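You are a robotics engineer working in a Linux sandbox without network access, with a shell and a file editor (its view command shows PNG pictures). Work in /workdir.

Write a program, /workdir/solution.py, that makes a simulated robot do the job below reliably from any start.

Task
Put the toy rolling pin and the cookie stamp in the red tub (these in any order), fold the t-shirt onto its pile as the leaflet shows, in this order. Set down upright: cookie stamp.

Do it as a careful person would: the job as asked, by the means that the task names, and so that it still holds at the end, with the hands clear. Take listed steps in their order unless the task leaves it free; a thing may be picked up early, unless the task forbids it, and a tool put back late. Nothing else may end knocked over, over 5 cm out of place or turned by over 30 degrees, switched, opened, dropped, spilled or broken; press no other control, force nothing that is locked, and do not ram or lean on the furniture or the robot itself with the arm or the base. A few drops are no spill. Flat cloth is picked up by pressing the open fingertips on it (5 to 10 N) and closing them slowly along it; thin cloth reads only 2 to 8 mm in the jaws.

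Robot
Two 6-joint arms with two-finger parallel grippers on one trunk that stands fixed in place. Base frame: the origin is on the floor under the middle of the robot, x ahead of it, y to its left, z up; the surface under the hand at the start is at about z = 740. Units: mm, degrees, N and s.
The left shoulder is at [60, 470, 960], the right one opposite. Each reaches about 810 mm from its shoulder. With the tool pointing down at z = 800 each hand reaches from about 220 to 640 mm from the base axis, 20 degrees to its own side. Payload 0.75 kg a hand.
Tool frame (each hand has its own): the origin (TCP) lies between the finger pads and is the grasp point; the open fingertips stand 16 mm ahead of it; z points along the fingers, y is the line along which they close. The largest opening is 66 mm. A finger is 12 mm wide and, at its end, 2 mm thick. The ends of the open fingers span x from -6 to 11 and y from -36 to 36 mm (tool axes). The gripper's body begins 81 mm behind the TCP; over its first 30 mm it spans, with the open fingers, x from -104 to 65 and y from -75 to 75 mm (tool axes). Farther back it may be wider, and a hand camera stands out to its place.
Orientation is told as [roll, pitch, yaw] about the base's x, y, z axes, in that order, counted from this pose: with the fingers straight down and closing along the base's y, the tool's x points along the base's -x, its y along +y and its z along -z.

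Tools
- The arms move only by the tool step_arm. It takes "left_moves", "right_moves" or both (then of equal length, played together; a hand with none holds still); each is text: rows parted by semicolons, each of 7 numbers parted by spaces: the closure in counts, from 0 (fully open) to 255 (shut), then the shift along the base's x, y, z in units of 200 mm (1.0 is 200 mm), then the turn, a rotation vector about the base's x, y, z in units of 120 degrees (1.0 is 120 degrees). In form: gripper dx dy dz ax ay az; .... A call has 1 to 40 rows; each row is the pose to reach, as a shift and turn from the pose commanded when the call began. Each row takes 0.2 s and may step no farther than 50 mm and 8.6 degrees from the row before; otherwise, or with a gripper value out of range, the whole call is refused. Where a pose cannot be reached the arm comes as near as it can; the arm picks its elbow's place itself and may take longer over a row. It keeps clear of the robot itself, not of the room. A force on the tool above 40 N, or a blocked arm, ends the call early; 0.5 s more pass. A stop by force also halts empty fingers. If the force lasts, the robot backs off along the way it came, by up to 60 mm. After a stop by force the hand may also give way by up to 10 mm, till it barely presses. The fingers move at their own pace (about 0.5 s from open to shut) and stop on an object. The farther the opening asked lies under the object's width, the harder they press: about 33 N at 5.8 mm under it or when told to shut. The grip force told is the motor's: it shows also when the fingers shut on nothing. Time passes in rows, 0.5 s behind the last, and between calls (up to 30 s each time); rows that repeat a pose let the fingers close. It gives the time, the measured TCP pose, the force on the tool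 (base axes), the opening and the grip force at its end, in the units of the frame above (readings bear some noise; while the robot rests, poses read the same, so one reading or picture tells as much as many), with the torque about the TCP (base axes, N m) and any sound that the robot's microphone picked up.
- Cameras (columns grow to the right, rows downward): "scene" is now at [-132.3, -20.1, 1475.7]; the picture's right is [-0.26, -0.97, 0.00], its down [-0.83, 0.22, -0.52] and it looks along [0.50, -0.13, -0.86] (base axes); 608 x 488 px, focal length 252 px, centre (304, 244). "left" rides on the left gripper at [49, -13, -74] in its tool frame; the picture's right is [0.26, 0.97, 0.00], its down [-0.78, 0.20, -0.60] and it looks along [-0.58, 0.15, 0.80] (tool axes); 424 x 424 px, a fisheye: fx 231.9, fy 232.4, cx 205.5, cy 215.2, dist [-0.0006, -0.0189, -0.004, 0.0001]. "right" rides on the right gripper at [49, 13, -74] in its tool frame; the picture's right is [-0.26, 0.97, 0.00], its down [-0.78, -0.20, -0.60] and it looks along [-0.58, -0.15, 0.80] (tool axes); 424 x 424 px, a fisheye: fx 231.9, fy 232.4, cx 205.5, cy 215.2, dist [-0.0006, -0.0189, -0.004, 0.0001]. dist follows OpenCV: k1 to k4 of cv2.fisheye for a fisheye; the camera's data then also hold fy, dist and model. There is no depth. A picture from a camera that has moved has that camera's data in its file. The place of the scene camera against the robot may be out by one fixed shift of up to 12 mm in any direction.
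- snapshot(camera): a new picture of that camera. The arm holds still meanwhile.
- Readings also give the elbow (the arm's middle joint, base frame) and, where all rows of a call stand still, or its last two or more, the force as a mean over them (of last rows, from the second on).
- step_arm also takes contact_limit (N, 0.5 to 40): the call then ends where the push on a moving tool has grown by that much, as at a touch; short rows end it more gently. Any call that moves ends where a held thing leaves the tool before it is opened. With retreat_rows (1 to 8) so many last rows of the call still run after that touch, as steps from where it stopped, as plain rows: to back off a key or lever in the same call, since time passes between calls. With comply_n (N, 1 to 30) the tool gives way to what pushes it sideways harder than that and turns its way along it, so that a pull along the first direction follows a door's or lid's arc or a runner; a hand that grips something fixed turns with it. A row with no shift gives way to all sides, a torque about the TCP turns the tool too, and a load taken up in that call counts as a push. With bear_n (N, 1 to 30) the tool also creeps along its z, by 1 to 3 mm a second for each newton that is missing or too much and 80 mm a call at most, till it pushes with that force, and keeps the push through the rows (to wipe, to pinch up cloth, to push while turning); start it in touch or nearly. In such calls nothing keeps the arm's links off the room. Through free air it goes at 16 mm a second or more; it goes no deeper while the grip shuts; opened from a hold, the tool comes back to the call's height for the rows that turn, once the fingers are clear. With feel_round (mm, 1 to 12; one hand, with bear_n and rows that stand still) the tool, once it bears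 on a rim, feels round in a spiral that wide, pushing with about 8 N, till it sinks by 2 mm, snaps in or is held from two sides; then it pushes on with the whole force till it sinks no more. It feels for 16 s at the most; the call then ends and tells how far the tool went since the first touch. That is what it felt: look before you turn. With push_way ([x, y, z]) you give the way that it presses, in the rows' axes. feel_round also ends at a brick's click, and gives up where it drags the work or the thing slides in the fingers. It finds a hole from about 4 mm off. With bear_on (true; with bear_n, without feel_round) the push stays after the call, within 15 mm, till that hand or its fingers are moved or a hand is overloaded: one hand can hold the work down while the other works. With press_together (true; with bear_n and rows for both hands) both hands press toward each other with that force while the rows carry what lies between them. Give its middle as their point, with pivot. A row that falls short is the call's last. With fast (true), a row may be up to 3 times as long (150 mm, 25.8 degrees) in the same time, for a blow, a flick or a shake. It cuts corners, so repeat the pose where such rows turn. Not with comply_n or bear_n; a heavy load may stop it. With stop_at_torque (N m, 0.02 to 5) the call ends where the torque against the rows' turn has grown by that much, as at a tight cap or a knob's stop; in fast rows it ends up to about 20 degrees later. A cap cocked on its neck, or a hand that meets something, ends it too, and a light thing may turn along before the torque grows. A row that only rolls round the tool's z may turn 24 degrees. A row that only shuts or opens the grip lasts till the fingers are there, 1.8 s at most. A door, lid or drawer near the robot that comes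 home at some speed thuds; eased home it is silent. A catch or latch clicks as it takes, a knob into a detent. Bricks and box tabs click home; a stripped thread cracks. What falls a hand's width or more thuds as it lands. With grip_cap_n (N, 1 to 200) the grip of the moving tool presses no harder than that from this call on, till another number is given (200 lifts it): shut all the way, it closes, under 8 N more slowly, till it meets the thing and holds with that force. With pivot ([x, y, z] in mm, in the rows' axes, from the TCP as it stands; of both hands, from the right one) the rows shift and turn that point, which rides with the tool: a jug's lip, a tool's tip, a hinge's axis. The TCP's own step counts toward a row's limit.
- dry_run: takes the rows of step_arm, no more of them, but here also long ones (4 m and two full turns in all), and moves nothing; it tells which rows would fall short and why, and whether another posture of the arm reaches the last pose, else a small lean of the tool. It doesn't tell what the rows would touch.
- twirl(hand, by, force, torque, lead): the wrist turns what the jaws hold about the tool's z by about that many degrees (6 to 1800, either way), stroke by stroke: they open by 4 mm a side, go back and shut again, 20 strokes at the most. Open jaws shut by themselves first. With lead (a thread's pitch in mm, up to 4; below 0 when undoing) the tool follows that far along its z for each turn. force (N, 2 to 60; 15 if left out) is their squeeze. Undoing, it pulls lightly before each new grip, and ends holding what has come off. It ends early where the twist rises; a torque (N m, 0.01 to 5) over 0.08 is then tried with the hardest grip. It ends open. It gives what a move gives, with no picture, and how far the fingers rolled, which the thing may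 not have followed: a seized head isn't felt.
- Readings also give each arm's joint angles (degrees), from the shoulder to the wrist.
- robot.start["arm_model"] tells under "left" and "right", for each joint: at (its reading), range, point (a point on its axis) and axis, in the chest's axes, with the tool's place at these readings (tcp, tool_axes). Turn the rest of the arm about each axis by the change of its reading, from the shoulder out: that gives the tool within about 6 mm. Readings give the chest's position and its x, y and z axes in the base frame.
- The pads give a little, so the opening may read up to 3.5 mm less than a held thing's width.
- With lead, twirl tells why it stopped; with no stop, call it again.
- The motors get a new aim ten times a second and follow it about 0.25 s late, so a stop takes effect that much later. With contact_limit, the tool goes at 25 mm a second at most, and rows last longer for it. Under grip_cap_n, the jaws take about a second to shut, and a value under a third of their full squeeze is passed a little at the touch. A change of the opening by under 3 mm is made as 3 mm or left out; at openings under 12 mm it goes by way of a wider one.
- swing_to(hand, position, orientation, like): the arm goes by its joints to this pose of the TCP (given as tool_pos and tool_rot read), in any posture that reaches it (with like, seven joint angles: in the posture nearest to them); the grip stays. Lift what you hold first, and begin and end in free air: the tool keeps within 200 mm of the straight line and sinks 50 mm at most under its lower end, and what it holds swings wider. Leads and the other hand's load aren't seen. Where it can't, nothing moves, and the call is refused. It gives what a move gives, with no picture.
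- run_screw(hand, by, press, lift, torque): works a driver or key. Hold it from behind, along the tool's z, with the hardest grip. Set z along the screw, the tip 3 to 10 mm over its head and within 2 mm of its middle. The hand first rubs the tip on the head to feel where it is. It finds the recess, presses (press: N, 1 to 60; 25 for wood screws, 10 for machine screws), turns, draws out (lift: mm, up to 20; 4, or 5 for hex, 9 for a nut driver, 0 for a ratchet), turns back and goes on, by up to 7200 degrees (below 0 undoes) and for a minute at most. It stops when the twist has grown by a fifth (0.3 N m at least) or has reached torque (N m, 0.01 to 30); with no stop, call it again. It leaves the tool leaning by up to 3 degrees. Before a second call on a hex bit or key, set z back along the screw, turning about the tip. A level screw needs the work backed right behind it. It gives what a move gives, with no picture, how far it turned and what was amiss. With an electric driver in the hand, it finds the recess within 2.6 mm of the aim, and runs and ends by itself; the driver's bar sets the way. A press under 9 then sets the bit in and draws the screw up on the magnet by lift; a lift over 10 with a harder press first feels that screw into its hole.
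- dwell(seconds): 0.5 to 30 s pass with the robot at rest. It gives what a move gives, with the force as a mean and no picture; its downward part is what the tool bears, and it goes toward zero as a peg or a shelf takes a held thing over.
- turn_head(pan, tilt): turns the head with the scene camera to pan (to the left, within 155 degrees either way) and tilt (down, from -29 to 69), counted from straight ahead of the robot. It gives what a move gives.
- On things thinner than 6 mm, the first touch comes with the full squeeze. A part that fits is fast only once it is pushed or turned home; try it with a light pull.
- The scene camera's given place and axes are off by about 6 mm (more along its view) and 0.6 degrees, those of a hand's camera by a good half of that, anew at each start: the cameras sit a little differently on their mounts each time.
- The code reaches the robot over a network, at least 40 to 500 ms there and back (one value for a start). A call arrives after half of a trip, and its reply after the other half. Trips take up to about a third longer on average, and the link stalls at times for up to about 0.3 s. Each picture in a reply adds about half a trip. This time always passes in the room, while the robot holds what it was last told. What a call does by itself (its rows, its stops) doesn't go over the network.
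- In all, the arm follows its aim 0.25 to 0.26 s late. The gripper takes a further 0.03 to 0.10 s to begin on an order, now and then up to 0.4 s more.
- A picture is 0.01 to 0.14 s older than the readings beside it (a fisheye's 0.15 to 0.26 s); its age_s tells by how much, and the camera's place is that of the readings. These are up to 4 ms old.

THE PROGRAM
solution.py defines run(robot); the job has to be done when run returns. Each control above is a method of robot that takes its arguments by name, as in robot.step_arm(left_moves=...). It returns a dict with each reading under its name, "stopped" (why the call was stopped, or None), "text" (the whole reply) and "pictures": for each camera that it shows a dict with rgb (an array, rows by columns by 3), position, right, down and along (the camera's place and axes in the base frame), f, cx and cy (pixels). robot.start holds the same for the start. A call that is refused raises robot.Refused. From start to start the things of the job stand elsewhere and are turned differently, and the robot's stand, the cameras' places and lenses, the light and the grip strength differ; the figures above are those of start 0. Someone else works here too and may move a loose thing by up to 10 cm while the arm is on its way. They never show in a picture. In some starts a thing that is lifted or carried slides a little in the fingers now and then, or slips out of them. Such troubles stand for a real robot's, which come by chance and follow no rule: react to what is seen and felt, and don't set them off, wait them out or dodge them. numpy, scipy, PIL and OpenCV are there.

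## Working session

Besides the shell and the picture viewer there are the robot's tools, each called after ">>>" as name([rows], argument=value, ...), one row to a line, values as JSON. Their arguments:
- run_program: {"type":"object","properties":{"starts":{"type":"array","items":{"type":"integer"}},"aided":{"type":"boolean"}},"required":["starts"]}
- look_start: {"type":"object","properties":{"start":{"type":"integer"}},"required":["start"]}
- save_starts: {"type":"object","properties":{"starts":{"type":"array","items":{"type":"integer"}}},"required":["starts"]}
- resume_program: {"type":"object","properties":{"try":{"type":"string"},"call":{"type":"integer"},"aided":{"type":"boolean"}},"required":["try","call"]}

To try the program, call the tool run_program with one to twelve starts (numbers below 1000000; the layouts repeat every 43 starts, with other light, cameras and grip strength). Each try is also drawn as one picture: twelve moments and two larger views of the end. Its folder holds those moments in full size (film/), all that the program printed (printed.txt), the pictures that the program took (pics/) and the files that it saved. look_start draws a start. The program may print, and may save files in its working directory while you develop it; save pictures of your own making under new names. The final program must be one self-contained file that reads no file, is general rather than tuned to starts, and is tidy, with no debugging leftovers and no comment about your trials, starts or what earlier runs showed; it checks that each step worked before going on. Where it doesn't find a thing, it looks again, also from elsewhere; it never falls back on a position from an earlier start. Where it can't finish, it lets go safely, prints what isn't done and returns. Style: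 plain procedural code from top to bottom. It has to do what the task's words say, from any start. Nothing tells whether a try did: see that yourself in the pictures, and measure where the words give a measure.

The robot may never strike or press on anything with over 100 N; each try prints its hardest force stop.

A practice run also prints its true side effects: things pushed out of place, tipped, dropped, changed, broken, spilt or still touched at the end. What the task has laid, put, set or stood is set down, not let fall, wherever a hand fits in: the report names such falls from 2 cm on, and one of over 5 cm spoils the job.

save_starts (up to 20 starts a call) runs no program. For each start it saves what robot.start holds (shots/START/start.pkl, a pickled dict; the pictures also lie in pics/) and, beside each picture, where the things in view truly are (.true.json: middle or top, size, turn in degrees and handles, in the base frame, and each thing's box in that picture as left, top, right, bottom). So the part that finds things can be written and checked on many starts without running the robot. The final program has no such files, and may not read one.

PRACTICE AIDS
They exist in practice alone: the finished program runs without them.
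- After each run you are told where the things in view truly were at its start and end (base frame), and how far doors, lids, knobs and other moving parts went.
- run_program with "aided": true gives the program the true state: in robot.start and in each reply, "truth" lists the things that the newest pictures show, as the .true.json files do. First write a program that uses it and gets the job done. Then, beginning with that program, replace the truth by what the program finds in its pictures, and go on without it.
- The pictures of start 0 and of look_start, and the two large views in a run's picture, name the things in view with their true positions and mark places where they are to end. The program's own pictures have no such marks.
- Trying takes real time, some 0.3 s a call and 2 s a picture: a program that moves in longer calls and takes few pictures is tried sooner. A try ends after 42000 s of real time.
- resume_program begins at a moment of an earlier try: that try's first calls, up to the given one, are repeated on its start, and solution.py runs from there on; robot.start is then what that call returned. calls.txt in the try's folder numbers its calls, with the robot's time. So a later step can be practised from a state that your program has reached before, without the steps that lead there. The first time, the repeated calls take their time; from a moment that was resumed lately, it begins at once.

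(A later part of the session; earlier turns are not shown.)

```bash
cd /workdir && sed -n 420,830p solution.py
```

```text
    Only what is in clear view within radius of the shape's origin counts. Gives the place, the
    yaw and how well the image agrees there, from -1 to 1.
    """
    coarse = np.clip(radius / 40, 2, 6)
    for grain, yaw_step in ((coarse, 2 * np.degrees(coarse / radius)), (coarse / 2.5, 0.4 * np.degrees(coarse / radius))):
        half, room = int(radius / grain), int(np.ceil(shift / grain))
        view = plan_view(camera, image, place, half + room, grain)
        clear = cv2.erode(plan_view(camera, camera["clear"], place, half + room, grain), np.ones((3, 3))) > 0.99
        edges = np.dstack(np.gradient(view)) * clear[..., None]
        disc = np.hypot(*np.mgrid[-half:half + 1, -half:half + 1]) <= half
        closeness = 1 - 0.08 * (np.hypot(*np.mgrid[-room:room + 1, -room:room + 1]) * grain / max(shift, 30)) ** 2
        turns, best = int(twist / yaw_step + 0.5), -np.inf
        for angle in yaw + yaw_step * np.arange(-turns, turns + 1):
            soft = cv2.GaussianBlur(silhouette(camera, shape, place, angle, half, grain), (0, 0), max(blur / grain, 1))
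            score = cv2.matchTemplate(edges, np.dstack(np.gradient(soft)) * disc[..., None], cv2.TM_CCORR) * closeness
            if score.max() > best:
                best, found = score.max(), (np.unravel_index(score.argmax(), score.shape), angle, soft)
        (row, column), yaw, soft = found
        place = place + grain * np.array([row - room, column - room, 0])
        shift, twist = 3 * grain, min(twist, yaw_step)
    window = np.s_[row:row + 2 * half + 1, column:column + 2 * half + 1]
    band = (np.abs(soft - 0.5) < 0.49) & disc
    seen, wanted = view[window][band & clear[window]], soft[band & clear[window]]
    fit = np.corrcoef(seen, wanted)[0, 1] if seen.size > 0.2 * band.sum() and seen.std() > 1e-4 else 0
    return SimpleNamespace(place=place, yaw=yaw, fit=fit)


# ---------------------------------------------------------------- calibration
# The joints read a few degrees off, which would leave one fingertip in the air over thin cloth.

# Where each hand looks from: along and across the shirt, height, yaw, and the size and heading of its lean.
LOOKOUTS = {"left": ((200, 170, 140, -90, 25, -90), (20, 74, 120, 0, 14, 0)),
            "right": ((240, 20, 150, 15, 18, 15), (200, -40, 140, -90, 20, 90))}
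# The unknowns' usual sizes: six joints of each arm, the shirt's shift in x and y, and each picture's own shift.
LIKELY_ERRORS = np.r_[np.tile((0.6, 0.6, 0.7, 2.5, 2.5, 2.5), 2), 8, 8, np.full(12, 4.5)]


def edge_offsets(camera, spots, normals, within):
    """How many pixels along its normal each spot lies from the shirt's edge, and whether an edge is seen there."""
    steps = np.arange(-within, within + 1)
    columns, rows = np.float32(spots.T[..., None] + normals.T[..., None] * steps)
    teal, clear = (cv2.remap(image, columns, rows, cv2.INTER_LINEAR) for image in (tealness(camera), camera["clear"]))
    fall = np.maximum(teal[:, :-2] - teal[:, 2:], 0) * (np.minimum(clear[:, :-2], clear[:, 2:]) > 0.99)
    fall *= np.abs(np.arange(fall.shape[1]) - fall.argmax(1)[:, None]) <= 2
    return fall @ steps[1:-1] / (fall.sum(1) + 1e-9), fall.sum(1) > 1.5


def fit_errors(shots, outline):
    """The joint errors and the outline's shift that lay it on the shirt's edges in all shots; None if none do."""
    ring = np.vstack([np.linspace(corner, following, int(span(following - corner) / 6), endpoint=False)
                      for corner, following in zip(outline, np.roll(outline, -1, 0))])

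    def project(errors):
        joints = dict(zip(HANDS, errors[:12].reshape(2, 6)))
        cameras = [displaced(camera, *bend(hand, *frame, joints[hand])) for hand, frame, camera in shots]
        shifts = at(errors[12:14], 0) + errors[14:].reshape(-1, 3)
        return np.array([np.stack(pixels(camera, ring + shift), 1) for camera, shift in zip(cameras, shifts)])

    errors = np.zeros(len(LIKELY_ERRORS))
    for within in 40, 32, 24, 18, 12, 8, 6, 4:
        spots = project(errors)
        along = np.roll(spots, -1, 1) - np.roll(spots, 1, 1)
        size = np.linalg.norm(along, axis=2)
        normals = along[..., ::-1] * (1, -1) / size[..., None]
        edges = [edge_offsets(shot[2], *lines, within) for shot, *lines in zip(shots, spots, normals)]
        offsets, seen = map(np.array, zip(*edges))
        weights = 1 / np.hypot(1, size[seen] / 12) / np.hypot(1, 3 * offsets[seen] / within)

        def misfit(trial):
            return weights * (((project(trial) - spots) * normals).sum(2) - offsets)[seen]

        errors = least_squares(lambda trial: np.r_[misfit(trial), 3 * trial / LIKELY_ERRORS], errors, max_nfev=4).x
    return errors if seen.sum(1).min() > 30 and np.median(np.abs(misfit(errors))) < 1 else None


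def calibrate():
    """Learn the errors of the joints and of the head camera's place by looking at the spread shirt with both hands."""
    for higher in 0, 40:
        shirt, shots = find_flat_shirt(), []
        for hand, lookouts in LOOKOUTS.items():
            for along, across, height, yaw, lean, toward in lookouts:
                point = at(shirt.point(along, across), TABLE + height + higher)
                move({hand: [way(point + 25 * UP, yaw, lean * unit(toward)), way(point)]}, step=48)
                shots.append((hand, read_frame(hand), look(hand)))
            park(hand)
        errors = fit_errors(shots, shirt.outlines[0])
        if errors is not None:
            state.errors, state.head_error = dict(zip(HANDS, errors[:12].reshape(2, 6))), at(errors[12:14], 0)
            for hand in HANDS:
                state.pose[hand][:6] = read_pose(hand)[:6]
            return


# ---------------------------------------------------------------- toys
# middle, grip and carry are heights over the toy's foot and the table; spot is its place in the tub.

TOYS = {
    "cookie stamp": SimpleNamespace(shape=STAMP, middle=31, grip=34, carry=56, width=29, radius=70, twist=0, spot=(-64, 16, 0)),
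    "rolling pin": SimpleNamespace(shape=PIN, middle=16, grip=7, carry=78, width=31, radius=100, twist=90, spot=(4, -15, 4)),
}
PADS_BEHIND_TIPS = 7
GRIP_LEAN = 13
PROPPED_RISE = 12  # of the pin's middle, when one handle rests on the tub's rim
TUB_SHEEN = 16  # the paleness that light on the tub's floor may have
GOOD_FIT = 0.6


def search(what, finder):
    """What finder makes of the head camera's picture, trying other head poses while it is unsure."""
    park(*HANDS)
    for pan, tilt in (None, None), (-15, 50), (5, 55), (-35, 55), (-15, 62):
        if pan is not None:
            state.reply = state.robot.turn_head(pan=pan, tilt=tilt)
        found = finder(look("scene"))
        if found is not None and found.fit > GOOD_FIT:
            return found
    raise Trouble(f"the {what} is not to be seen")


def find_tub():
    return search("red tub", lambda camera: match(camera, redness(camera), TUB, at((500, 150), TUB_RIM), 0, 300, 90, 150))


def find_toy(name, tub):
    toy, middle = TOYS[name], at(tub.place - (60, 60, 0), TABLE + TOYS[name].middle)
    return search(name, lambda camera: match(camera, paleness(camera), toy.shape, middle, 0, 240, toy.twist, toy.radius))


def holds(toy):
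    return -10 < gap("left") - toy.width < 5


def close_on(toy):
    """Shut the jaws and tell whether the toy is between them."""
    closing = [way(opening=toy.width + 8), way(opening=toy.width - 2), way(opening=0), way()]
    if not move({"left": closing}, touching=True):
        move({"left": closing[2:]}, touching=True)
    return holds(toy)


def pick(toy, found, opening):
    """Look at the toy from close by, grip it and tell whether it is in the jaws."""
    for _ in range(3):
        outward = bearing("left", found.place)
        yaw = outward + 20 + wrap(found.yaw - outward - 20, 180) if toy.twist else outward
        grip = found.place + (toy.grip - toy.middle) * UP
        over = grip + 50 * UP - 15 * unit(yaw)
        move({"left": [way(at(over, TABLE + 130), yaw, 10 * unit(yaw), opening), way(over)]})
        camera = look("left")
        seen = match(camera, paleness(camera), toy.shape, found.place, found.yaw, 45, toy.twist / 4, toy.radius)
        if seen.fit < GOOD_FIT:
            return False
        moved, found = span(seen.place - found.place), seen
        if moved < 20:
            break
    yaw += wrap(found.yaw - yaw, 180) if toy.twist else 0
    grip = at(found.place + PADS_BEHIND_TIPS * unit(yaw), grip[2])
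    if move({"left": [way(grip + 40 * UP, yaw, GRIP_LEAN * unit(yaw)), way(grip)]}, step=20) and close_on(toy):
        return True
    move({"left": [way(opening=opening), way(), way(here("left") + 80 * UP)]})
    return False


def spot_in(tub, toy):
    along, across, yaw = toy.spot
    return at(tub.place + along * unit(tub.yaw) + across * unit(tub.yaw + 90), TUB_FLOOR + toy.middle), tub.yaw + yaw


def hide_toy(camera, toy, place, yaw):
    for part in toy.shape:
        hide(camera, place + 1.05 * part @ turn(yaw * UP).T)


def held_place(toy, pose):
    return pose[:3] - PADS_BEHIND_TIPS * unit(pose[3]) + (toy.middle - toy.grip) * UP


def hangs_level(toy):
    """Whether the hand's camera sees the held toy level; once it has slid, it may dangle and catch on the tub."""
    camera, pose = look("left"), read_pose("left")

    def detail(image):
        small = cv2.resize(image, None, fx=0.25, fy=0.25, interpolation=cv2.INTER_AREA)
        return (small - cv2.GaussianBlur(small, (0, 0), 4))[camera["clear"][2::4, 2::4] > 0]

    pale, fits = detail(paleness(camera)), []
    for tilt, *slid in product((0, -30, 35, 55), range(-24, 25, 6), (-4, 0, 4), (-4, 0, 4)):
        sketch, axes = {**camera, "clear": np.ones_like(camera["clear"])}, turn(pose[3] * UP) @ turn([0, -tilt, 0])
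        for part in toy.shape:
            hide(sketch, held_place(toy, pose) + (part + slid) @ axes.T)
        fits.append((np.corrcoef(detail(1 - sketch["clear"]), pale)[0, 1], tilt))
    return max(fits)[1] == 0


def holds_firm(toy):
    return holds(toy) and (not toy.twist or hangs_level(toy))


def tub_past_hand(toy, tub):
    """Where the head camera sees the tub, past the hand and the toy in it, and whether the stamp is at its spot there."""
    camera, pose, stamp = look("scene"), read_pose("left"), TOYS["cookie stamp"]
    tcp, axes = tool_frame(pose)
    hide(camera, tcp + GRIPPER_BODY @ axes.T)
    hide_fingers(camera, "left")
    hide_toy(camera, toy, held_place(toy, pose), pose[3])
    tub = match(camera, redness(camera), TUB, tub.place, tub.yaw, 130, 40, 150)
    spot = spot_in(tub, stamp)[0]
    seen = match(camera, paleness(camera), stamp.shape, spot, 0, 30, 0, stamp.radius)
    return tub, seen.fit > 0.45 and span(seen.place - spot) < 25


def carry_to_tub(toy, tub):
    """Bring the held toy over the tub, following that if it has been moved.

    Gives the tub as last seen, or None if the toy did not stay firm in the fingers.
    """
    raised, first_yaw, onward = at(here("left"), TABLE + toy.carry + toy.grip), state.pose["left"][3], 0
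    yaw = spot_in(tub, toy)[1] if toy.twist else first_yaw
    move({"left": [way(raised, 0.75 * first_yaw + 0.25 * yaw), way(raised, yaw, GRIP_LEAN * unit(yaw))]}, step=30)
    if not holds_firm(toy):
        return None
    for _ in range(4):
        spot, yaw = spot_in(tub, toy)
        yaw = yaw if toy.twist else bearing("left", spot)
        go("left", at(spot + onward * unit(0), raised[2]), yaw, GRIP_LEAN * unit(yaw), step=30)
        if not holds_firm(toy):
            return None
        seen, stamp_at_spot = tub_past_hand(toy, tub)
        if seen.fit < GOOD_FIT:
            onward = 80  # the gripper covers a tub that lies farther off
        elif span(seen.place - tub.place) > 20:
            tub, onward = seen, 0
        else:
            break
    return SimpleNamespace(place=tub.place, yaw=tub.yaw, stamp_at_spot=stamp_at_spot)


def set_down(low, yaw):
    """Bring the fingertips over this point and lower them to it; false if they were stopped."""
    over = way(at(low, here("left")[2]), yaw, GRIP_LEAN * unit(yaw))
    return move({"left": [over, way(low + 12 * UP)]}, step=15) and go("left", low, step=5, touching=True)


def release(toy):
    move({"left": [way(opening=toy.width + 11), way(), way(at(here("left"), TUB_RIM + 50))]}, step=25)


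def put_back(toy, low, yaw):
    """Return the toy to where it was picked, high enough for a dangling end to clear the tub."""
    if span(here("left") - low) > 20:
        go("left", at(here("left"), TUB_RIM + 105), step=30)
    set_down(low, yaw)
    release(toy)


def set_in_tub(toy, tub):
    """Set the toy that is held over the tub down in it; false if that did not work."""
    spot, yaw, height = spot_in(tub, toy)[0], state.pose["left"][3], here("left")[2]
    spot += PADS_BEHIND_TIPS * unit(yaw)
    for share in 0, 0.2, 0.4:
        if share:
            go("left", at(here("left"), height), step=15)
        arrived = set_down(at(spot + share * (tub.place - spot), TUB_FLOOR + toy.grip - 2), yaw)
        if arrived or not holds(toy):
            break
    arrived = arrived and holds(toy)
    release(toy)
    return arrived


def look_in_tub():
    """The tub as the empty hand sees it, and the toys in it, each marked if it has to be set anew."""
    tub = find_tub()
    for _ in range(3):
        over = at(tub.place - 55 * unit(tub.yaw), TUB_RIM + 60)
        move({"left": [way(over + 50 * UP, tub.yaw, 0, OPEN), way(over)]})
        camera, expected = look("left"), tub
        tub = match(camera, redness(camera), TUB, tub.place, tub.yaw, 130, 30, 150)
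        if tub.fit < GOOD_FIT:
            tub = find_tub()
        elif span(tub.place - expected.place) < 35:
            break
    inside, pale = {}, paleness(camera)
    for name, toy in reversed(TOYS.items()):
        spot, yaw = spot_in(tub, toy)
        for along in 0, 65, 130:
            seen = match(camera, pale, toy.shape, spot + along * unit(tub.yaw), yaw, 45, toy.twist / 4, toy.radius)
            seen.fit *= plan_view(camera, pale, seen.place, 4, 2).mean() > TUB_SHEEN
            if seen.fit > GOOD_FIT or toy.twist:
                break
        seen.astray = (abs((seen.place - spot) @ unit(tub.yaw)) if toy.twist else span(seen.place - spot)) > 22
        if toy.twist and seen.astray:
            seen.place[2] += PROPPED_RISE
        if seen.fit > GOOD_FIT and abs((seen.place - tub.place) @ unit(tub.yaw + 90)) < 45:
            inside[name] = seen
            hide_toy(camera, toy, seen.place, seen.yaw)
    if len(inside) == len(TOYS):
        inside["cookie stamp"].astray = False
    return tub, inside


def put_toys_in_tub():
    placed = set()
    for attempt in range(10):
        tub, inside = look_in_tub()
        wanting = [name for name in TOYS if name not in placed or name not in inside or inside[name].astray]
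        if not wanting:
            return tub
        name = max(wanting, key=lambda name: name in inside)
        toy = TOYS[name]
        found, opening = (inside[name], toy.width + 14) if name in inside else (find_toy(name, tub), 58)
        placed.discard(name)
        if not pick(toy, found, opening):
            continue
        picked_at, picked_yaw = here("left"), state.pose["left"][3]
        tub = carry_to_tub(toy, tub)
        if not holds(toy):
            continue
        needs_room = name == "rolling pin" and name not in inside and attempt < 4
        if tub is None or (needs_room and not tub.stamp_at_spot):
            put_back(toy, picked_at, picked_yaw)
        elif set_in_tub(toy, tub):
            placed.add(name)
    raise Trouble("the toys could not be set in the tub")


# ---------------------------------------------------------------- cloth

# The hands' way as they lay the strip down: to the right, height, and what each mm of further width adds to these.
TO_AND_FRO = ((3, 362, 2, 0), (18, 300, 2, 0), (188, 140, 1, 1), (138, 115, 0.85, 0.8),
              (92, 75, 0.55, 0.5), (43, 40, 0.25, 0.2), (0, 18, 0, 0))
HEM_GRIP, SHOULDER_GRIP = (20, 74), (357, 76)
SHOULDER_LEAN = 30  # with less, the fingers hide the collar from the hand's camera
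STRIP_WIDTHS = np.array([155, 151])  # at the hem, and at the shoulders, which spread in the last fold
# The hands' way as they lay the doubled strip on the pile: along the pile from its middle, and height over it.
ONTO_PILE = ((110, 203), (105, 177), (38, 124), (-26, 66), (-70, 18))
PINCH_LEANS, CARRY_LEANS, MOST_LEAN = (25, 20), (30, 29), 34
BITE = 54  # the jaws' opening for the strip; from a smaller pleat its lowest plies slip out
MOST_WIDTH, MOST_SIDE = 201, 112
FLANK = 9  # the head camera sees the folded shirt's left flank as part of its top


def trace_shirt(camera, z):
    """The outline of the largest teal patch on the table, and those of the print in it."""
    middle, half, grain = at((450, -200), z), 400, 1.5
    patch = (plan_view(camera, tealness(camera), middle, half, grain) > 0.5).astype(np.uint8)
    contours, family = cv2.findContours(patch, cv2.RETR_CCOMP, cv2.CHAIN_APPROX_NONE)
    if not contours:
        return None
    areas = [cv2.contourArea(contour) * grain**2 for contour in contours]
    largest = np.argmax(areas)
    chosen = [largest] + [i for i, parent in enumerate(family[0, :, 3]) if parent == largest and areas[i] > 300]
    outlines = [middle + grain * np.c_[contours[i][:, 0, ::-1] - half, np.zeros(len(contours[i]))] for i in chosen]
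    return SimpleNamespace(outlines=outlines, points=outlines[0], fit=areas[largest] / 25000)


def shirt_outlines(z):
    return search("t-shirt", lambda camera: trace_shirt(camera, z)).outlines


def edge(points, along, outward, start, end):
    """Middle and heading of the outline's outward side between two shares of its length."""
    length, out = points @ along, points @ outward
    share = (length - length.min()) / np.ptp(length)
    stretch = (share > start) & (share < end)
    side = stretch & (out > (out[stretch].min() + out[stretch].max()) / 2)
    slope = np.polyfit(length[side], out[side], 1)[0]
    return points[side].mean(0), heading(along + slope * outward)


def flat_shirt(camera, origin, guess, yaw, shift, twist, radius):
    """Where the spread shirt's point origin lies, and which way its collar points."""
    shape = [SHIRT[0] - at(origin, 0)]
    found = match(camera, tealness(camera), shape, at(guess, CLOTH + 1), yaw, shift, twist, radius)
    found.place = at(found.place, CLOTH)
    found.outlines = [found.place + shape[0] @ turn(found.yaw * UP).T]
    found.point = lambda u, v: found.place + (u - origin[0]) * unit(found.yaw) + (v - origin[1]) * unit(found.yaw + 90)
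    return found


def find_flat_shirt():
    return search("t-shirt", lambda camera: flat_shirt(camera, (200, 0), at((500, -150), 0), 0, 250, 45, 300))


def outward_side(hand, point, yaw):
    """Of the two level directions square to the jaws' travel, the one away from the shoulder."""
    outward = bearing(hand, point)
    return unit(outward + wrap(yaw - outward, 180))


def grip_pose(hand, point, yaw, opening, most_lean, least_lean=0):
    """A pose with both fingertips flat on the cloth, turned from yaw only as far as reach needs."""
    to_outward = wrap(bearing(hand, point) - yaw, 180)
    for share in np.linspace(0, 1, 21):
        angle = yaw + share * to_outward
        for lean in range(least_lean, (most_lean if share < 1 else 44) + 1):
            pose = way(at(point, TABLE - 10), angle, lean * outward_side(hand, point, angle), opening)
            if slack(hand, pose) >= 0:
                break
        if slack(hand, pose) >= 0:
            break
    pose[2] = point[2] + 8 * np.sin(np.radians(lean))
    return pose


def hover(grips, outlines):
    """Bring the fingers just over their places and shift these to where the cloth is seen from there.

    Gives that shift, or None if the cloth is not there.
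    """
    move({hand: [pose + np.r_[height * UP, 0, 0, 0, 0] for height in (80, 28 + span(pose[4:6]))]
```

```bash
cd /workdir && sed -n 830,1219p solution.py
```

```text
    move({hand: [pose + np.r_[height * UP, 0, 0, 0, 0] for height in (80, 28 + span(pose[4:6]))]
          for hand, pose in grips.items()}, step=45)
    shifts, weights = [], []
    for hand, pose in grips.items():
        camera, point = look(hand), at(pose, max(outlines[0][0, 2], CLOTH + 3))
        shape = [(outline - point) * (1, 1, 0) for outline in outlines]
        shape[0] = np.vstack([shape[0], shape[0] + (CLOTH + 3 - point[2]) * UP]) if point[2] > CLOTH + 5 else shape[0]
        seen = match(camera, tealness(camera), shape, point, 0, 30, 8, 95 if len(shape) == 1 else 135, blur=5)
        shifts.append(seen.place - point)
        weights.append(max(seen.fit - 0.5, 0))
    if not any(weights):
        return None
    shift = np.average(shifts, 0, weights)
    for pose in grips.values():
        pose[:3] += shift
    return shift


def press(grips, force):
    """Lower the fingers onto the cloth; gives the points to aim at so that they press with that force."""
    move({hand: [way(pose[:3] + 14 * UP), way(pose[:3] - 5 * UP)] for hand, pose in grips.items()}, step=10, touching=True)
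    return {hand: here(hand) - UP * np.clip((force - upward_force(hand)) / 0.7, -3, 12) for hand in grips}


def pinch(grips, nudges, thickness=2.7, force=9):
    """Pinch the cloth through all its plies; a hand that catches too few tries again, shifted by its nudge."""
    empty = dict(grips)
    for attempt, enough in enumerate((thickness, 0.9 * thickness, 1.4)):
        low = press(empty, force + 2 * attempt)
        closing = ((0, 1), (1.2, 0.75), (0, 0.5), (1.2, 0.25), (0, 0), (-1.2, 0), (-2.4, 0), (-3.6, 0))
        if not move({hand: [way(low[hand] - deeper * UP, opening=share * pose[6]) for deeper, share in closing]
                     for hand, pose in empty.items()}, step=12, pressing=True):
            move({hand: [way(opening=0), way(), way()] for hand in empty}, pressing=True)
        empty = {hand: pose for hand, pose in empty.items() if gap(hand) < enough}
        if not empty:
            return
        for hand, pose in empty.items():
            pose += np.r_[nudges[hand], 0, 0, 0, 4]
        move({hand: [way(opening=pose[6]), way(), way(at(here(hand), pose[2] + 20)), way(pose[:3] + 20 * UP)]
              for hand, pose in empty.items()}, step=20)
    raise Trouble("the t-shirt could not be pinched")


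def carry(ways, step):
    move(ways, step)
    if state.reply["stopped"] or min(gap(hand) for hand in ways) < 1:
        raise Trouble("the t-shirt did not stay in the fingers")


def let_go(away, opening=26):
    """Open the jaws and draw the fingers out of the cloth, each hand toward its own side."""
    ways = {}
    for hand, side in away.items():
        point = here(hand)
        inward = np.clip(0.15 * (reach(hand, point) - 400), -20, 40) * unit(bearing(hand, point) + 180)
        ways[hand] = [way(opening=opening), way(point + 0.5 * UP), way(point + 12 * side + 12 * UP),
                      way(point + 20 * side + 48 * UP), way(point + 20 * side + inward + 115 * UP)]
    move(ways, step=25, touching=True)


def take_hem(shirt):
    """Pinch the hem at the left fold line, first sliding the shirt nearer where the left hand could not hold it well.

    Gives the shirt as it then lies, and the hand's pose.
    """
    slid = False
    for _ in range(4):
        fold = shirt.point(*HEM_GRIP)
        shift = np.array([-np.clip(fold[0] - 290, 0, 31), -68 - fold[1], 0])
        if slid or shift[1] < 15:
            grips = {"left": grip_pose("left", fold, shirt.yaw, 40, 25)}
            if hover(grips, shirt.outlines) is not None:
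                pinch(grips, {"left": 6 * unit(shirt.yaw)})
                return shirt, grips["left"]
        else:
            spot = shirt.point(36, 122)
            grips = {"left": grip_pose("left", spot, bearing("left", spot), 40, 42)}
            slid = hover(grips, shirt.outlines) is not None
            if slid:
                low, pose = press(grips, 7)["left"], grips["left"]
                end = way(low - 4 * UP + 1.1 * shift, pose[3] - 0.12 * shift[1], 0.6 * at(pose[4:6], 0))
                move({"left": [way(low), end]}, step=14, pressing=True)
        shirt = find_flat_shirt()
    raise Trouble("the t-shirt's hem is not where it was seen")


def take_shoulder(shirt, hem):
    """Draw the shirt by its hem within the right hand's reach and pinch the shoulder at the same fold line."""
    shoulder = shirt.point(*SHOULDER_GRIP)
    pull = np.clip(1.4 * (reach("right", shoulder) - 650), 0, max(hem[0] - 280, 0)) * unit(heading(hem[:3] - shoulder))
    carry({"left": [way(at(hem, CLOTH + 14) + pull, lean=25 * unit(bearing("left", hem[:3] + pull)))]}, step=20)
    for shift in 50, 120:
        shirt = flat_shirt(look("scene"), (337, -60), shirt.point(337, -60) + pull, shirt.yaw, shift, 20, 200)
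        grips = {"right": grip_pose("right", shirt.point(*SHOULDER_GRIP), shirt.yaw + 22, 40, 36, SHOULDER_LEAN)}
        if hover(grips, shirt.outlines) is not None:
            pinch(grips, {"right": -9 * unit(shirt.yaw)})
            return grips["right"]
        park("right")
    raise Trouble("the t-shirt's shoulder is not where it was seen")


def held_widths():
    """The strip's width at each of the hands that hold its left edge, or None if it is not in view."""
    hem, line = here("left"), here("right") - here("left")
    seen = trace_shirt(look("scene"), CLOTH + 8)
    if seen is None:
        return None
    along, leftward = ((seen.points - hem) @ unit(heading(line) + angle) for angle in (0, 90))
    stations = [station for station in range(20, 280, 15) if np.any(np.abs(along - station) < 4)]
    if len(stations) < 12:
        return None
    cuts = [leftward[np.abs(along - station) < 4] for station in stations]
    slope, right = theilslopes([cut.min() for cut in cuts], stations, method="joint")[:2]
    left = np.median([cut.max() for cut in cuts[6:]])
    return left - right - slope * np.array([0, span(line)])


def laying_place(near, half, tub):
    """Middle and heading for the strip's left edge: as far to the left as the tub and the right hand's reach allow."""
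    places = []
    for yaw in range(0, -15, -2):
        slope, far = np.tan(np.radians(yaw)), near + 2 * half * unit(yaw)[0]
        by_reach = SHOULDER["right"][1] + np.sqrt(730**2 - (far - SHOULDER["right"][0]) ** 2) - slope * (far - near)
        by_tub = tub.place[1] - 104 - slope * (tub.place[0] - 105 - near)
        places.append((at((near, min(by_reach, by_tub)), CLOTH) + half * unit(yaw), yaw))
    return max(places, key=lambda place: place[0][1])


def fold_sides_in(tub):
    """Lift the shirt by one fold line and lay it down to and fro, so that both sides turn to its back."""
    shirt = find_flat_shirt()
    end_x = max(shirt.point(0, 0)[0] - 30, 310)
    shirt, left = take_hem(shirt)
    right = take_shoulder(shirt, left)
    hem, shoulder, clear = read_pose("left")[:3], right[:3], at(state.pose["left"][4:6], 0)
    start, half, first_yaw = (hem + shoulder) / 2, span(shoulder - hem) / 2 + 1, heading(shoulder - hem)
    end, last_yaw = laying_place(end_x, half, tub)

    def line(middle, yaw, out, height, left_lean):
        """Both hands' poses, each so far to the right of a line and so high over it."""
        ends = at(middle, CLOTH) + np.outer((-half, half), unit(yaw)) + np.outer(out, unit(yaw - 90)) + np.outer(height, UP)
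        centre, taut = ends.mean(0), half * (ends[1] - ends[0]) / np.linalg.norm(ends[1] - ends[0])
        turned = heading(taut) - first_yaw
        return way(centre - taut, left[3] + turned, left_lean), way(centre + taut, right[3] + turned, 0)

    lift = [line(start, first_yaw, out, height, clear) for out, height in ((0, 40), (30, 160), (40, 290))]
    wider = np.array([-1.0, 7])
    for attempt in range(4):
        lay = [line(end, last_yaw, out + more_out * wider, height + more_up * wider, 25 * unit(-70))
               for out, height, more_out, more_up in TO_AND_FRO]
        for lines in lift + lay[:1], lay[1:]:
            carry(dict(zip(HANDS, zip(*lines))), step=26)
        widths = held_widths()
        if widths is None or np.abs(widths - STRIP_WIDTHS).max() < 6 + 2 * attempt:
            break
        lift, wider = lay[-2:0:-1], np.clip(wider + 0.6 * (STRIP_WIDTHS - widths), -25, 45)
    let_go({hand: unit(last_yaw + 90) for hand in HANDS})


def measure_strip():
    """Axis, width and ends of the shirt with its sides folded in."""
    outlines = shirt_outlines(CLOTH + 10)
    outline = outlines[0]
    (left, left_yaw), (right, right_yaw) = (edge(outline, unit(0), unit(side), 0.2, 0.8) for side in (90, -90))
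    yaw, middle = (left_yaw + right_yaw) / 2, at((left + right) / 2, CLOTH + 2)
    along = (outline - middle) @ unit(yaw)
    return SimpleNamespace(outlines=outlines, yaw=yaw, width=(left - right) @ unit(yaw + 90),
                           near=middle + along.min() * unit(yaw), far=middle + along.max() * unit(yaw))


def across(centre, yaw, half, leans, opening=None):
    """Poses for both hands on a line across the shirt, leaning toward each other."""
    return [way(centre + half * side + 8 * np.sin(np.radians(lean)) * UP, yaw - 90, -lean * side, opening)
            for side, lean in zip((unit(yaw + 90), unit(yaw - 90)), leans)]


def laying_lines(pile, half):
    """The hands' way down onto the pile, kept within the left hand's reach, and how far that bends it."""
    lines, bent = [], 0
    for along, height in ONTO_PILE:
        centre = at(pile.place + along * unit(pile.yaw), PILE_TOP + height)
        left = centre + half * unit(pile.yaw + 90)
        short = max(reach("left", left) - min(751.5 + 0.25 * height, 785), 0)
        lines.append(across(centre - short * unit(bearing("left", left)), pile.yaw, half, CARRY_LEANS))
        bent = max(bent, short)
    return lines, bent


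def fold_onto_pile(strip, pile):
    """Lift the strip by its middle and lay it on the pile, so that the hem comes to lie under the collar.

    The fingers hold the turned-in sides near their inner edges, or these would swing out as they hang.
    The last stretch is slow, so that waves in the cloth have time to spread.
    """
    if laying_lines(pile, 40)[1] > 40:
        raise Trouble("the pile could not be brought within reach of both hands")
    along = unit(strip.yaw)
    middle = (strip.near + strip.far) / 2 + 5 * along
    grips = dict(zip(HANDS, across(middle, strip.yaw, max(strip.width - 121, 35), PINCH_LEANS, BITE)))
    grips["left"] = grip_pose("left", at(grips["left"], CLOTH + 2), strip.yaw - 90, BITE, MOST_LEAN, PINCH_LEANS[0])
    shift = hover(grips, strip.outlines)
    if shift is None:
        raise Trouble("the half-folded t-shirt is not where it was seen")
    pile = SimpleNamespace(place=pile.place + shift + 2 * unit(pile.yaw + 90), yaw=pile.yaw + 2)
    pinch(grips, {"left": 5 * unit(strip.yaw + 90), "right": 7 * unit(strip.yaw - 90)}, thickness=5.6, force=10)
    middle, half = (grips["left"] + grips["right"])[:3] / 2, span(grips["left"] - grips["right"]) / 2 + 8
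    lift = [across(at(middle + out * along, CLOTH + height), strip.yaw, half, leans)
            for out, height, leans in ((0, 40, PINCH_LEANS), (10, 140, CARRY_LEANS), (-15, 240, CARRY_LEANS))]
    left, right = map(np.array, zip(*lift + laying_lines(pile, half)[0]))
    left[:, 3] += grips["left"][3] - grips["right"][3]  # a twist between the two pinches would pleat the collar
    carry({"left": left[:-2], "right": right[:-2]}, step=45)
    carry({"left": left[-2:], "right": right[-2:]}, step=18)
    let_go({hand: -unit(pile.yaw) for hand in HANDS}, opening=30)


def folded_outline(pile):
    """The folded shirt's outline, along and across the pile from its middle."""
    return (shirt_outlines(PACKET_TOP)[0] - pile.place) * (1, 1, 0) @ turn(pile.yaw * UP)


def pat_flat(pile):
    """Pat the folded shirt all over with the fingertips, so that no pleat or rolled sleeve stands up. Gives its outline."""
    right, left = np.percentile(folded_outline(pile)[:, 1], (12, 88))
    ways = []
    for along, order in (52, 1), (-5, -1), (-74, 1):
        for aside in np.linspace(right + 28, left - FLANK - 28, 3)[::order]:
            spot = pile.place + along * unit(pile.yaw) + aside * unit(pile.yaw + 90)
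            ways += [way(at(spot, PILE_TOP + height), pile.yaw, 0, 26) for height in (60, 36, 20, 9, 9, 40, 60)]
    move({"right": [way(ways[0][:3] + 50 * UP, pile.yaw)] + ways}, touching=True)
    return folded_outline(pile)


def square_up(pile):
    """Pat the folded shirt flat and, while it is too wide, nudge in the side that stands out more. Gives its outline."""
    outline = pat_flat(pile)
    for deepest in 54, 48, 42:
        left, right = outline[:, 1].max() - FLANK, -outline[:, 1].min()
        if left + right < MOST_WIDTH and max(left, right) < MOST_SIDE:
            break
        facing = 90 if right > left else -90
        out, inward = outline @ unit(-facing), unit(pile.yaw + facing)
        middle = pile.place + np.clip(outline[out > out.max() - 15, 0].mean(), -50, 45) * unit(pile.yaw)
        path = ((out.max() + 12, 100), (out.max() + 12, -10), (100, -10), (92, 5), (deepest, 8), (95, 15), (105, 110))
        move({"right": [way(at(middle - off * inward, PILE_TOP + height), pile.yaw + facing, 30 * inward, 50)
                        for off, height in path]}, step=20, touching=True)
        outline = pat_flat(pile)
    return outline


# ---------------------------------------------------------------- the pile
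# The left hand cannot reach the pile's place, so the pile is pushed to the shirt and afterwards back.

def find_pile(guess=(420, -520), shift=260):
    pile = search("pile", lambda camera: match(camera, yellowness(camera), PILE, at(guess, PILE_TOP - 13), 0, shift, 50, 150))
    pile.yaw -= 2.5
    return pile


def feel_down(hand):
    """Lower the fingertips in small steps until they touch; gives their height."""
    for z in TABLE + 8, TABLE + 4, TABLE, TABLE - 4:
        if not go(hand, at(here(hand), z), step=12, touching=True) or upward_force(hand) > 7:
            break
    return max(read_pose(hand)[2], z + 1)


def push_pile(pile, goal, facing, most, clearance, lean):
    """Push the pile with the open fingertips at most so far along a smooth curve to the goal.

    The fingers feel for the table first and stay just over it, or they would ride up the lowest shirt.
    facing is the way of the push, counted from the collar's. Gives the pose that the pile should then have.
    """
    normal, twist, chord = pile.yaw + facing, goal.yaw - pile.yaw, goal.place - pile.place
    off = wrap(heading(chord) - normal - twist / 2)
    skew, length = np.clip(off, -8, 8), span(chord)
    shares, pace = np.linspace(0, min(most / length, 1), 5), min(most, length) / 4
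    bow = (off - skew) * np.clip(length / 50 - 1, 0, 1)
    bends = np.clip(np.diff(twist * shares + 6 * bow * shares * (1 - shares)), -0.4 * pace, 0.4 * pace)
    offset = np.clip(220 * bends.mean() / pace + 3 * skew, -28, 28)
    place, side = at(pile.place, TABLE + 8), 102 if facing == 180 else 90

    def fingers(back, height=0):
        point = place - (side + back) * unit(normal) + offset * unit(normal - 90) + height * UP
        return way(point, normal - 180 if facing == 180 else normal, lean * unit(normal), OPEN)

    for room, highest in (clearance, TABLE + 14), (clearance + 12, TABLE + 25):
        move({"right": [fingers(room, height) for height in (130, 45)]}, step=48)
        felt = feel_down("right")
        if felt < highest:
            break
    else:
        return pile
    place[2] = felt + np.clip(TABLE + 10 - felt, -1, 1) + np.clip((upward_force("right") - 11) / 3, 0, 4)
    ways = [fingers(room), fingers(0)]
    for bend in bends:
        place, normal = place + pace * unit(normal + 1.5 * skew + bend / 2), normal + bend
        ways.append(fingers(0))
    move({"right": ways + [fingers(room), fingers(room + 8, 110)]}, step=15, touching=True)
    return SimpleNamespace(place=at(place, pile.place[2]), yaw=normal - facing)


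def steer_pile(pile, goal, near_enough, facing, clearance, lean, find):
    """Push the pile sideways to the goal in stages, allowing each time for how it strayed before."""
    strayed, turned = np.zeros(3), 0
    for stage in range(7):
        remaining = (goal.place[1] - pile.place[1]) * np.sign(facing)
        if remaining < near_enough:
            break
        target = SimpleNamespace(place=goal.place - strayed * (1, 0, 0), yaw=goal.yaw - turned)
        most = min(0.6 * remaining, 110) if remaining > 60 else remaining - 2
        expected = push_pile(pile, target, facing, most, clearance if stage == 0 else max(clearance, 28), lean)
        pile = find(expected)
        strayed = 0.4 * strayed + 0.5 * np.clip(pile.place - expected.place, -15, 15)
        turned = 0.4 * turned + 0.5 * np.clip(pile.yaw - expected.yaw, -7, 7)
    return pile


def fetch_pile(pile, strip):
    """Bring the pile beside the strip, turned so that both hands reach all over it."""
    beside = strip.outlines[0][np.abs(strip.outlines[0][:, 0] - 405) < 50]
    goal = SimpleNamespace(place=at((376, beside[:, 1].min() - 112), pile.place[2]), yaw=17)
    for _ in range(3):
        pile = steer_pile(pile, goal, 10, 90, 15, 15, lambda expected: find_pile(expected.place, 100))
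        if laying_lines(pile, 40)[1] < 18 or pile.place[0] < goal.place[0] + 10:
            break
        pile = find_pile(push_pile(pile, goal, 180, pile.place[0] - goal.place[0], 25, 15).place, 100)
    return pile


def return_pile(pile, home, outline):
    """Push the pile back to its place, following it by the outline of the shirt on top, or else by its own."""
    def find(expected):
        if outline is None:
            return find_pile(expected.place, 100)
        top = at(expected.place, PACKET_TOP)
        found = search("pile", lambda camera: match(camera, tealness(camera), [outline], top, expected.yaw, 90, 40, 150))
        return SimpleNamespace(place=at(found.place, home.place[2]), yaw=found.yaw)

    pile = steer_pile(pile, home, 17, -90, 38, 30, find)
    if span(home.place - pile.place) > 40 or abs(home.yaw - pile.yaw) > 22:
        raise Trouble("the pile is not back in its place")


# ---------------------------------------------------------------- the job

def begin(robot):
    state.robot, state.reply = robot, robot.start
    state.gains = {name: colour_gains(camera["rgb"]) for name, camera in robot.start["pictures"].items()}
    state.errors, state.head_error = {hand: np.zeros(6) for hand in HANDS}, np.zeros(3)
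    state.pose = {hand: read_pose(hand) for hand in HANDS}
    state.drag = {hand: np.zeros(3) for hand in HANDS}
    state.sent = {hand: aim(hand, state.pose[hand], 0) for hand in HANDS}


def clear_hands():
    """Lower what the hands still hold, let go of it and take them away."""
    shut = [hand for hand in HANDS if state.pose[hand][6] == 0]
    if shut:
        move({hand: [way(at(here(hand), min(here(hand)[2], PILE_TOP + 20)))] for hand in shut}, step=25, touching=True)
        move({hand: [way(opening=45), way()] for hand in shut}, touching=True)
    park(*HANDS)


def fold_shirt(tub):
    fold_sides_in(tub)
    strip, home = measure_strip(), find_pile()
    if abs(strip.width - PILE_SIZE[1] + 15) > 35:
        raise Trouble("the t-shirt's sides did not fold in")
    pile, outline = fetch_pile(home, strip), None
    try:
        fold_onto_pile(measure_strip(), pile)
        outline = square_up(pile)
    finally:
        clear_hands()
        return_pile(pile, home, outline)
    if np.abs(np.r_[outline.max(0)[:2], -outline.min(0)[:2]] - np.tile(PILE_SIZE / 2, 2)).max() > 28:
        raise Trouble("the t-shirt does not lie square on its pile")


def run(robot):
    begin(robot)
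    to_do = ["put the toys in the tub", "fold the t-shirt onto its pile"]
    try:
        calibrate()
        tub = put_toys_in_tub()
        to_do.pop(0)
        fold_shirt(tub)
    except (Trouble, robot.Refused) as trouble:
        print(f"Not done: {'; '.join(to_do)} ({trouble}).")
    clear_hands()
```

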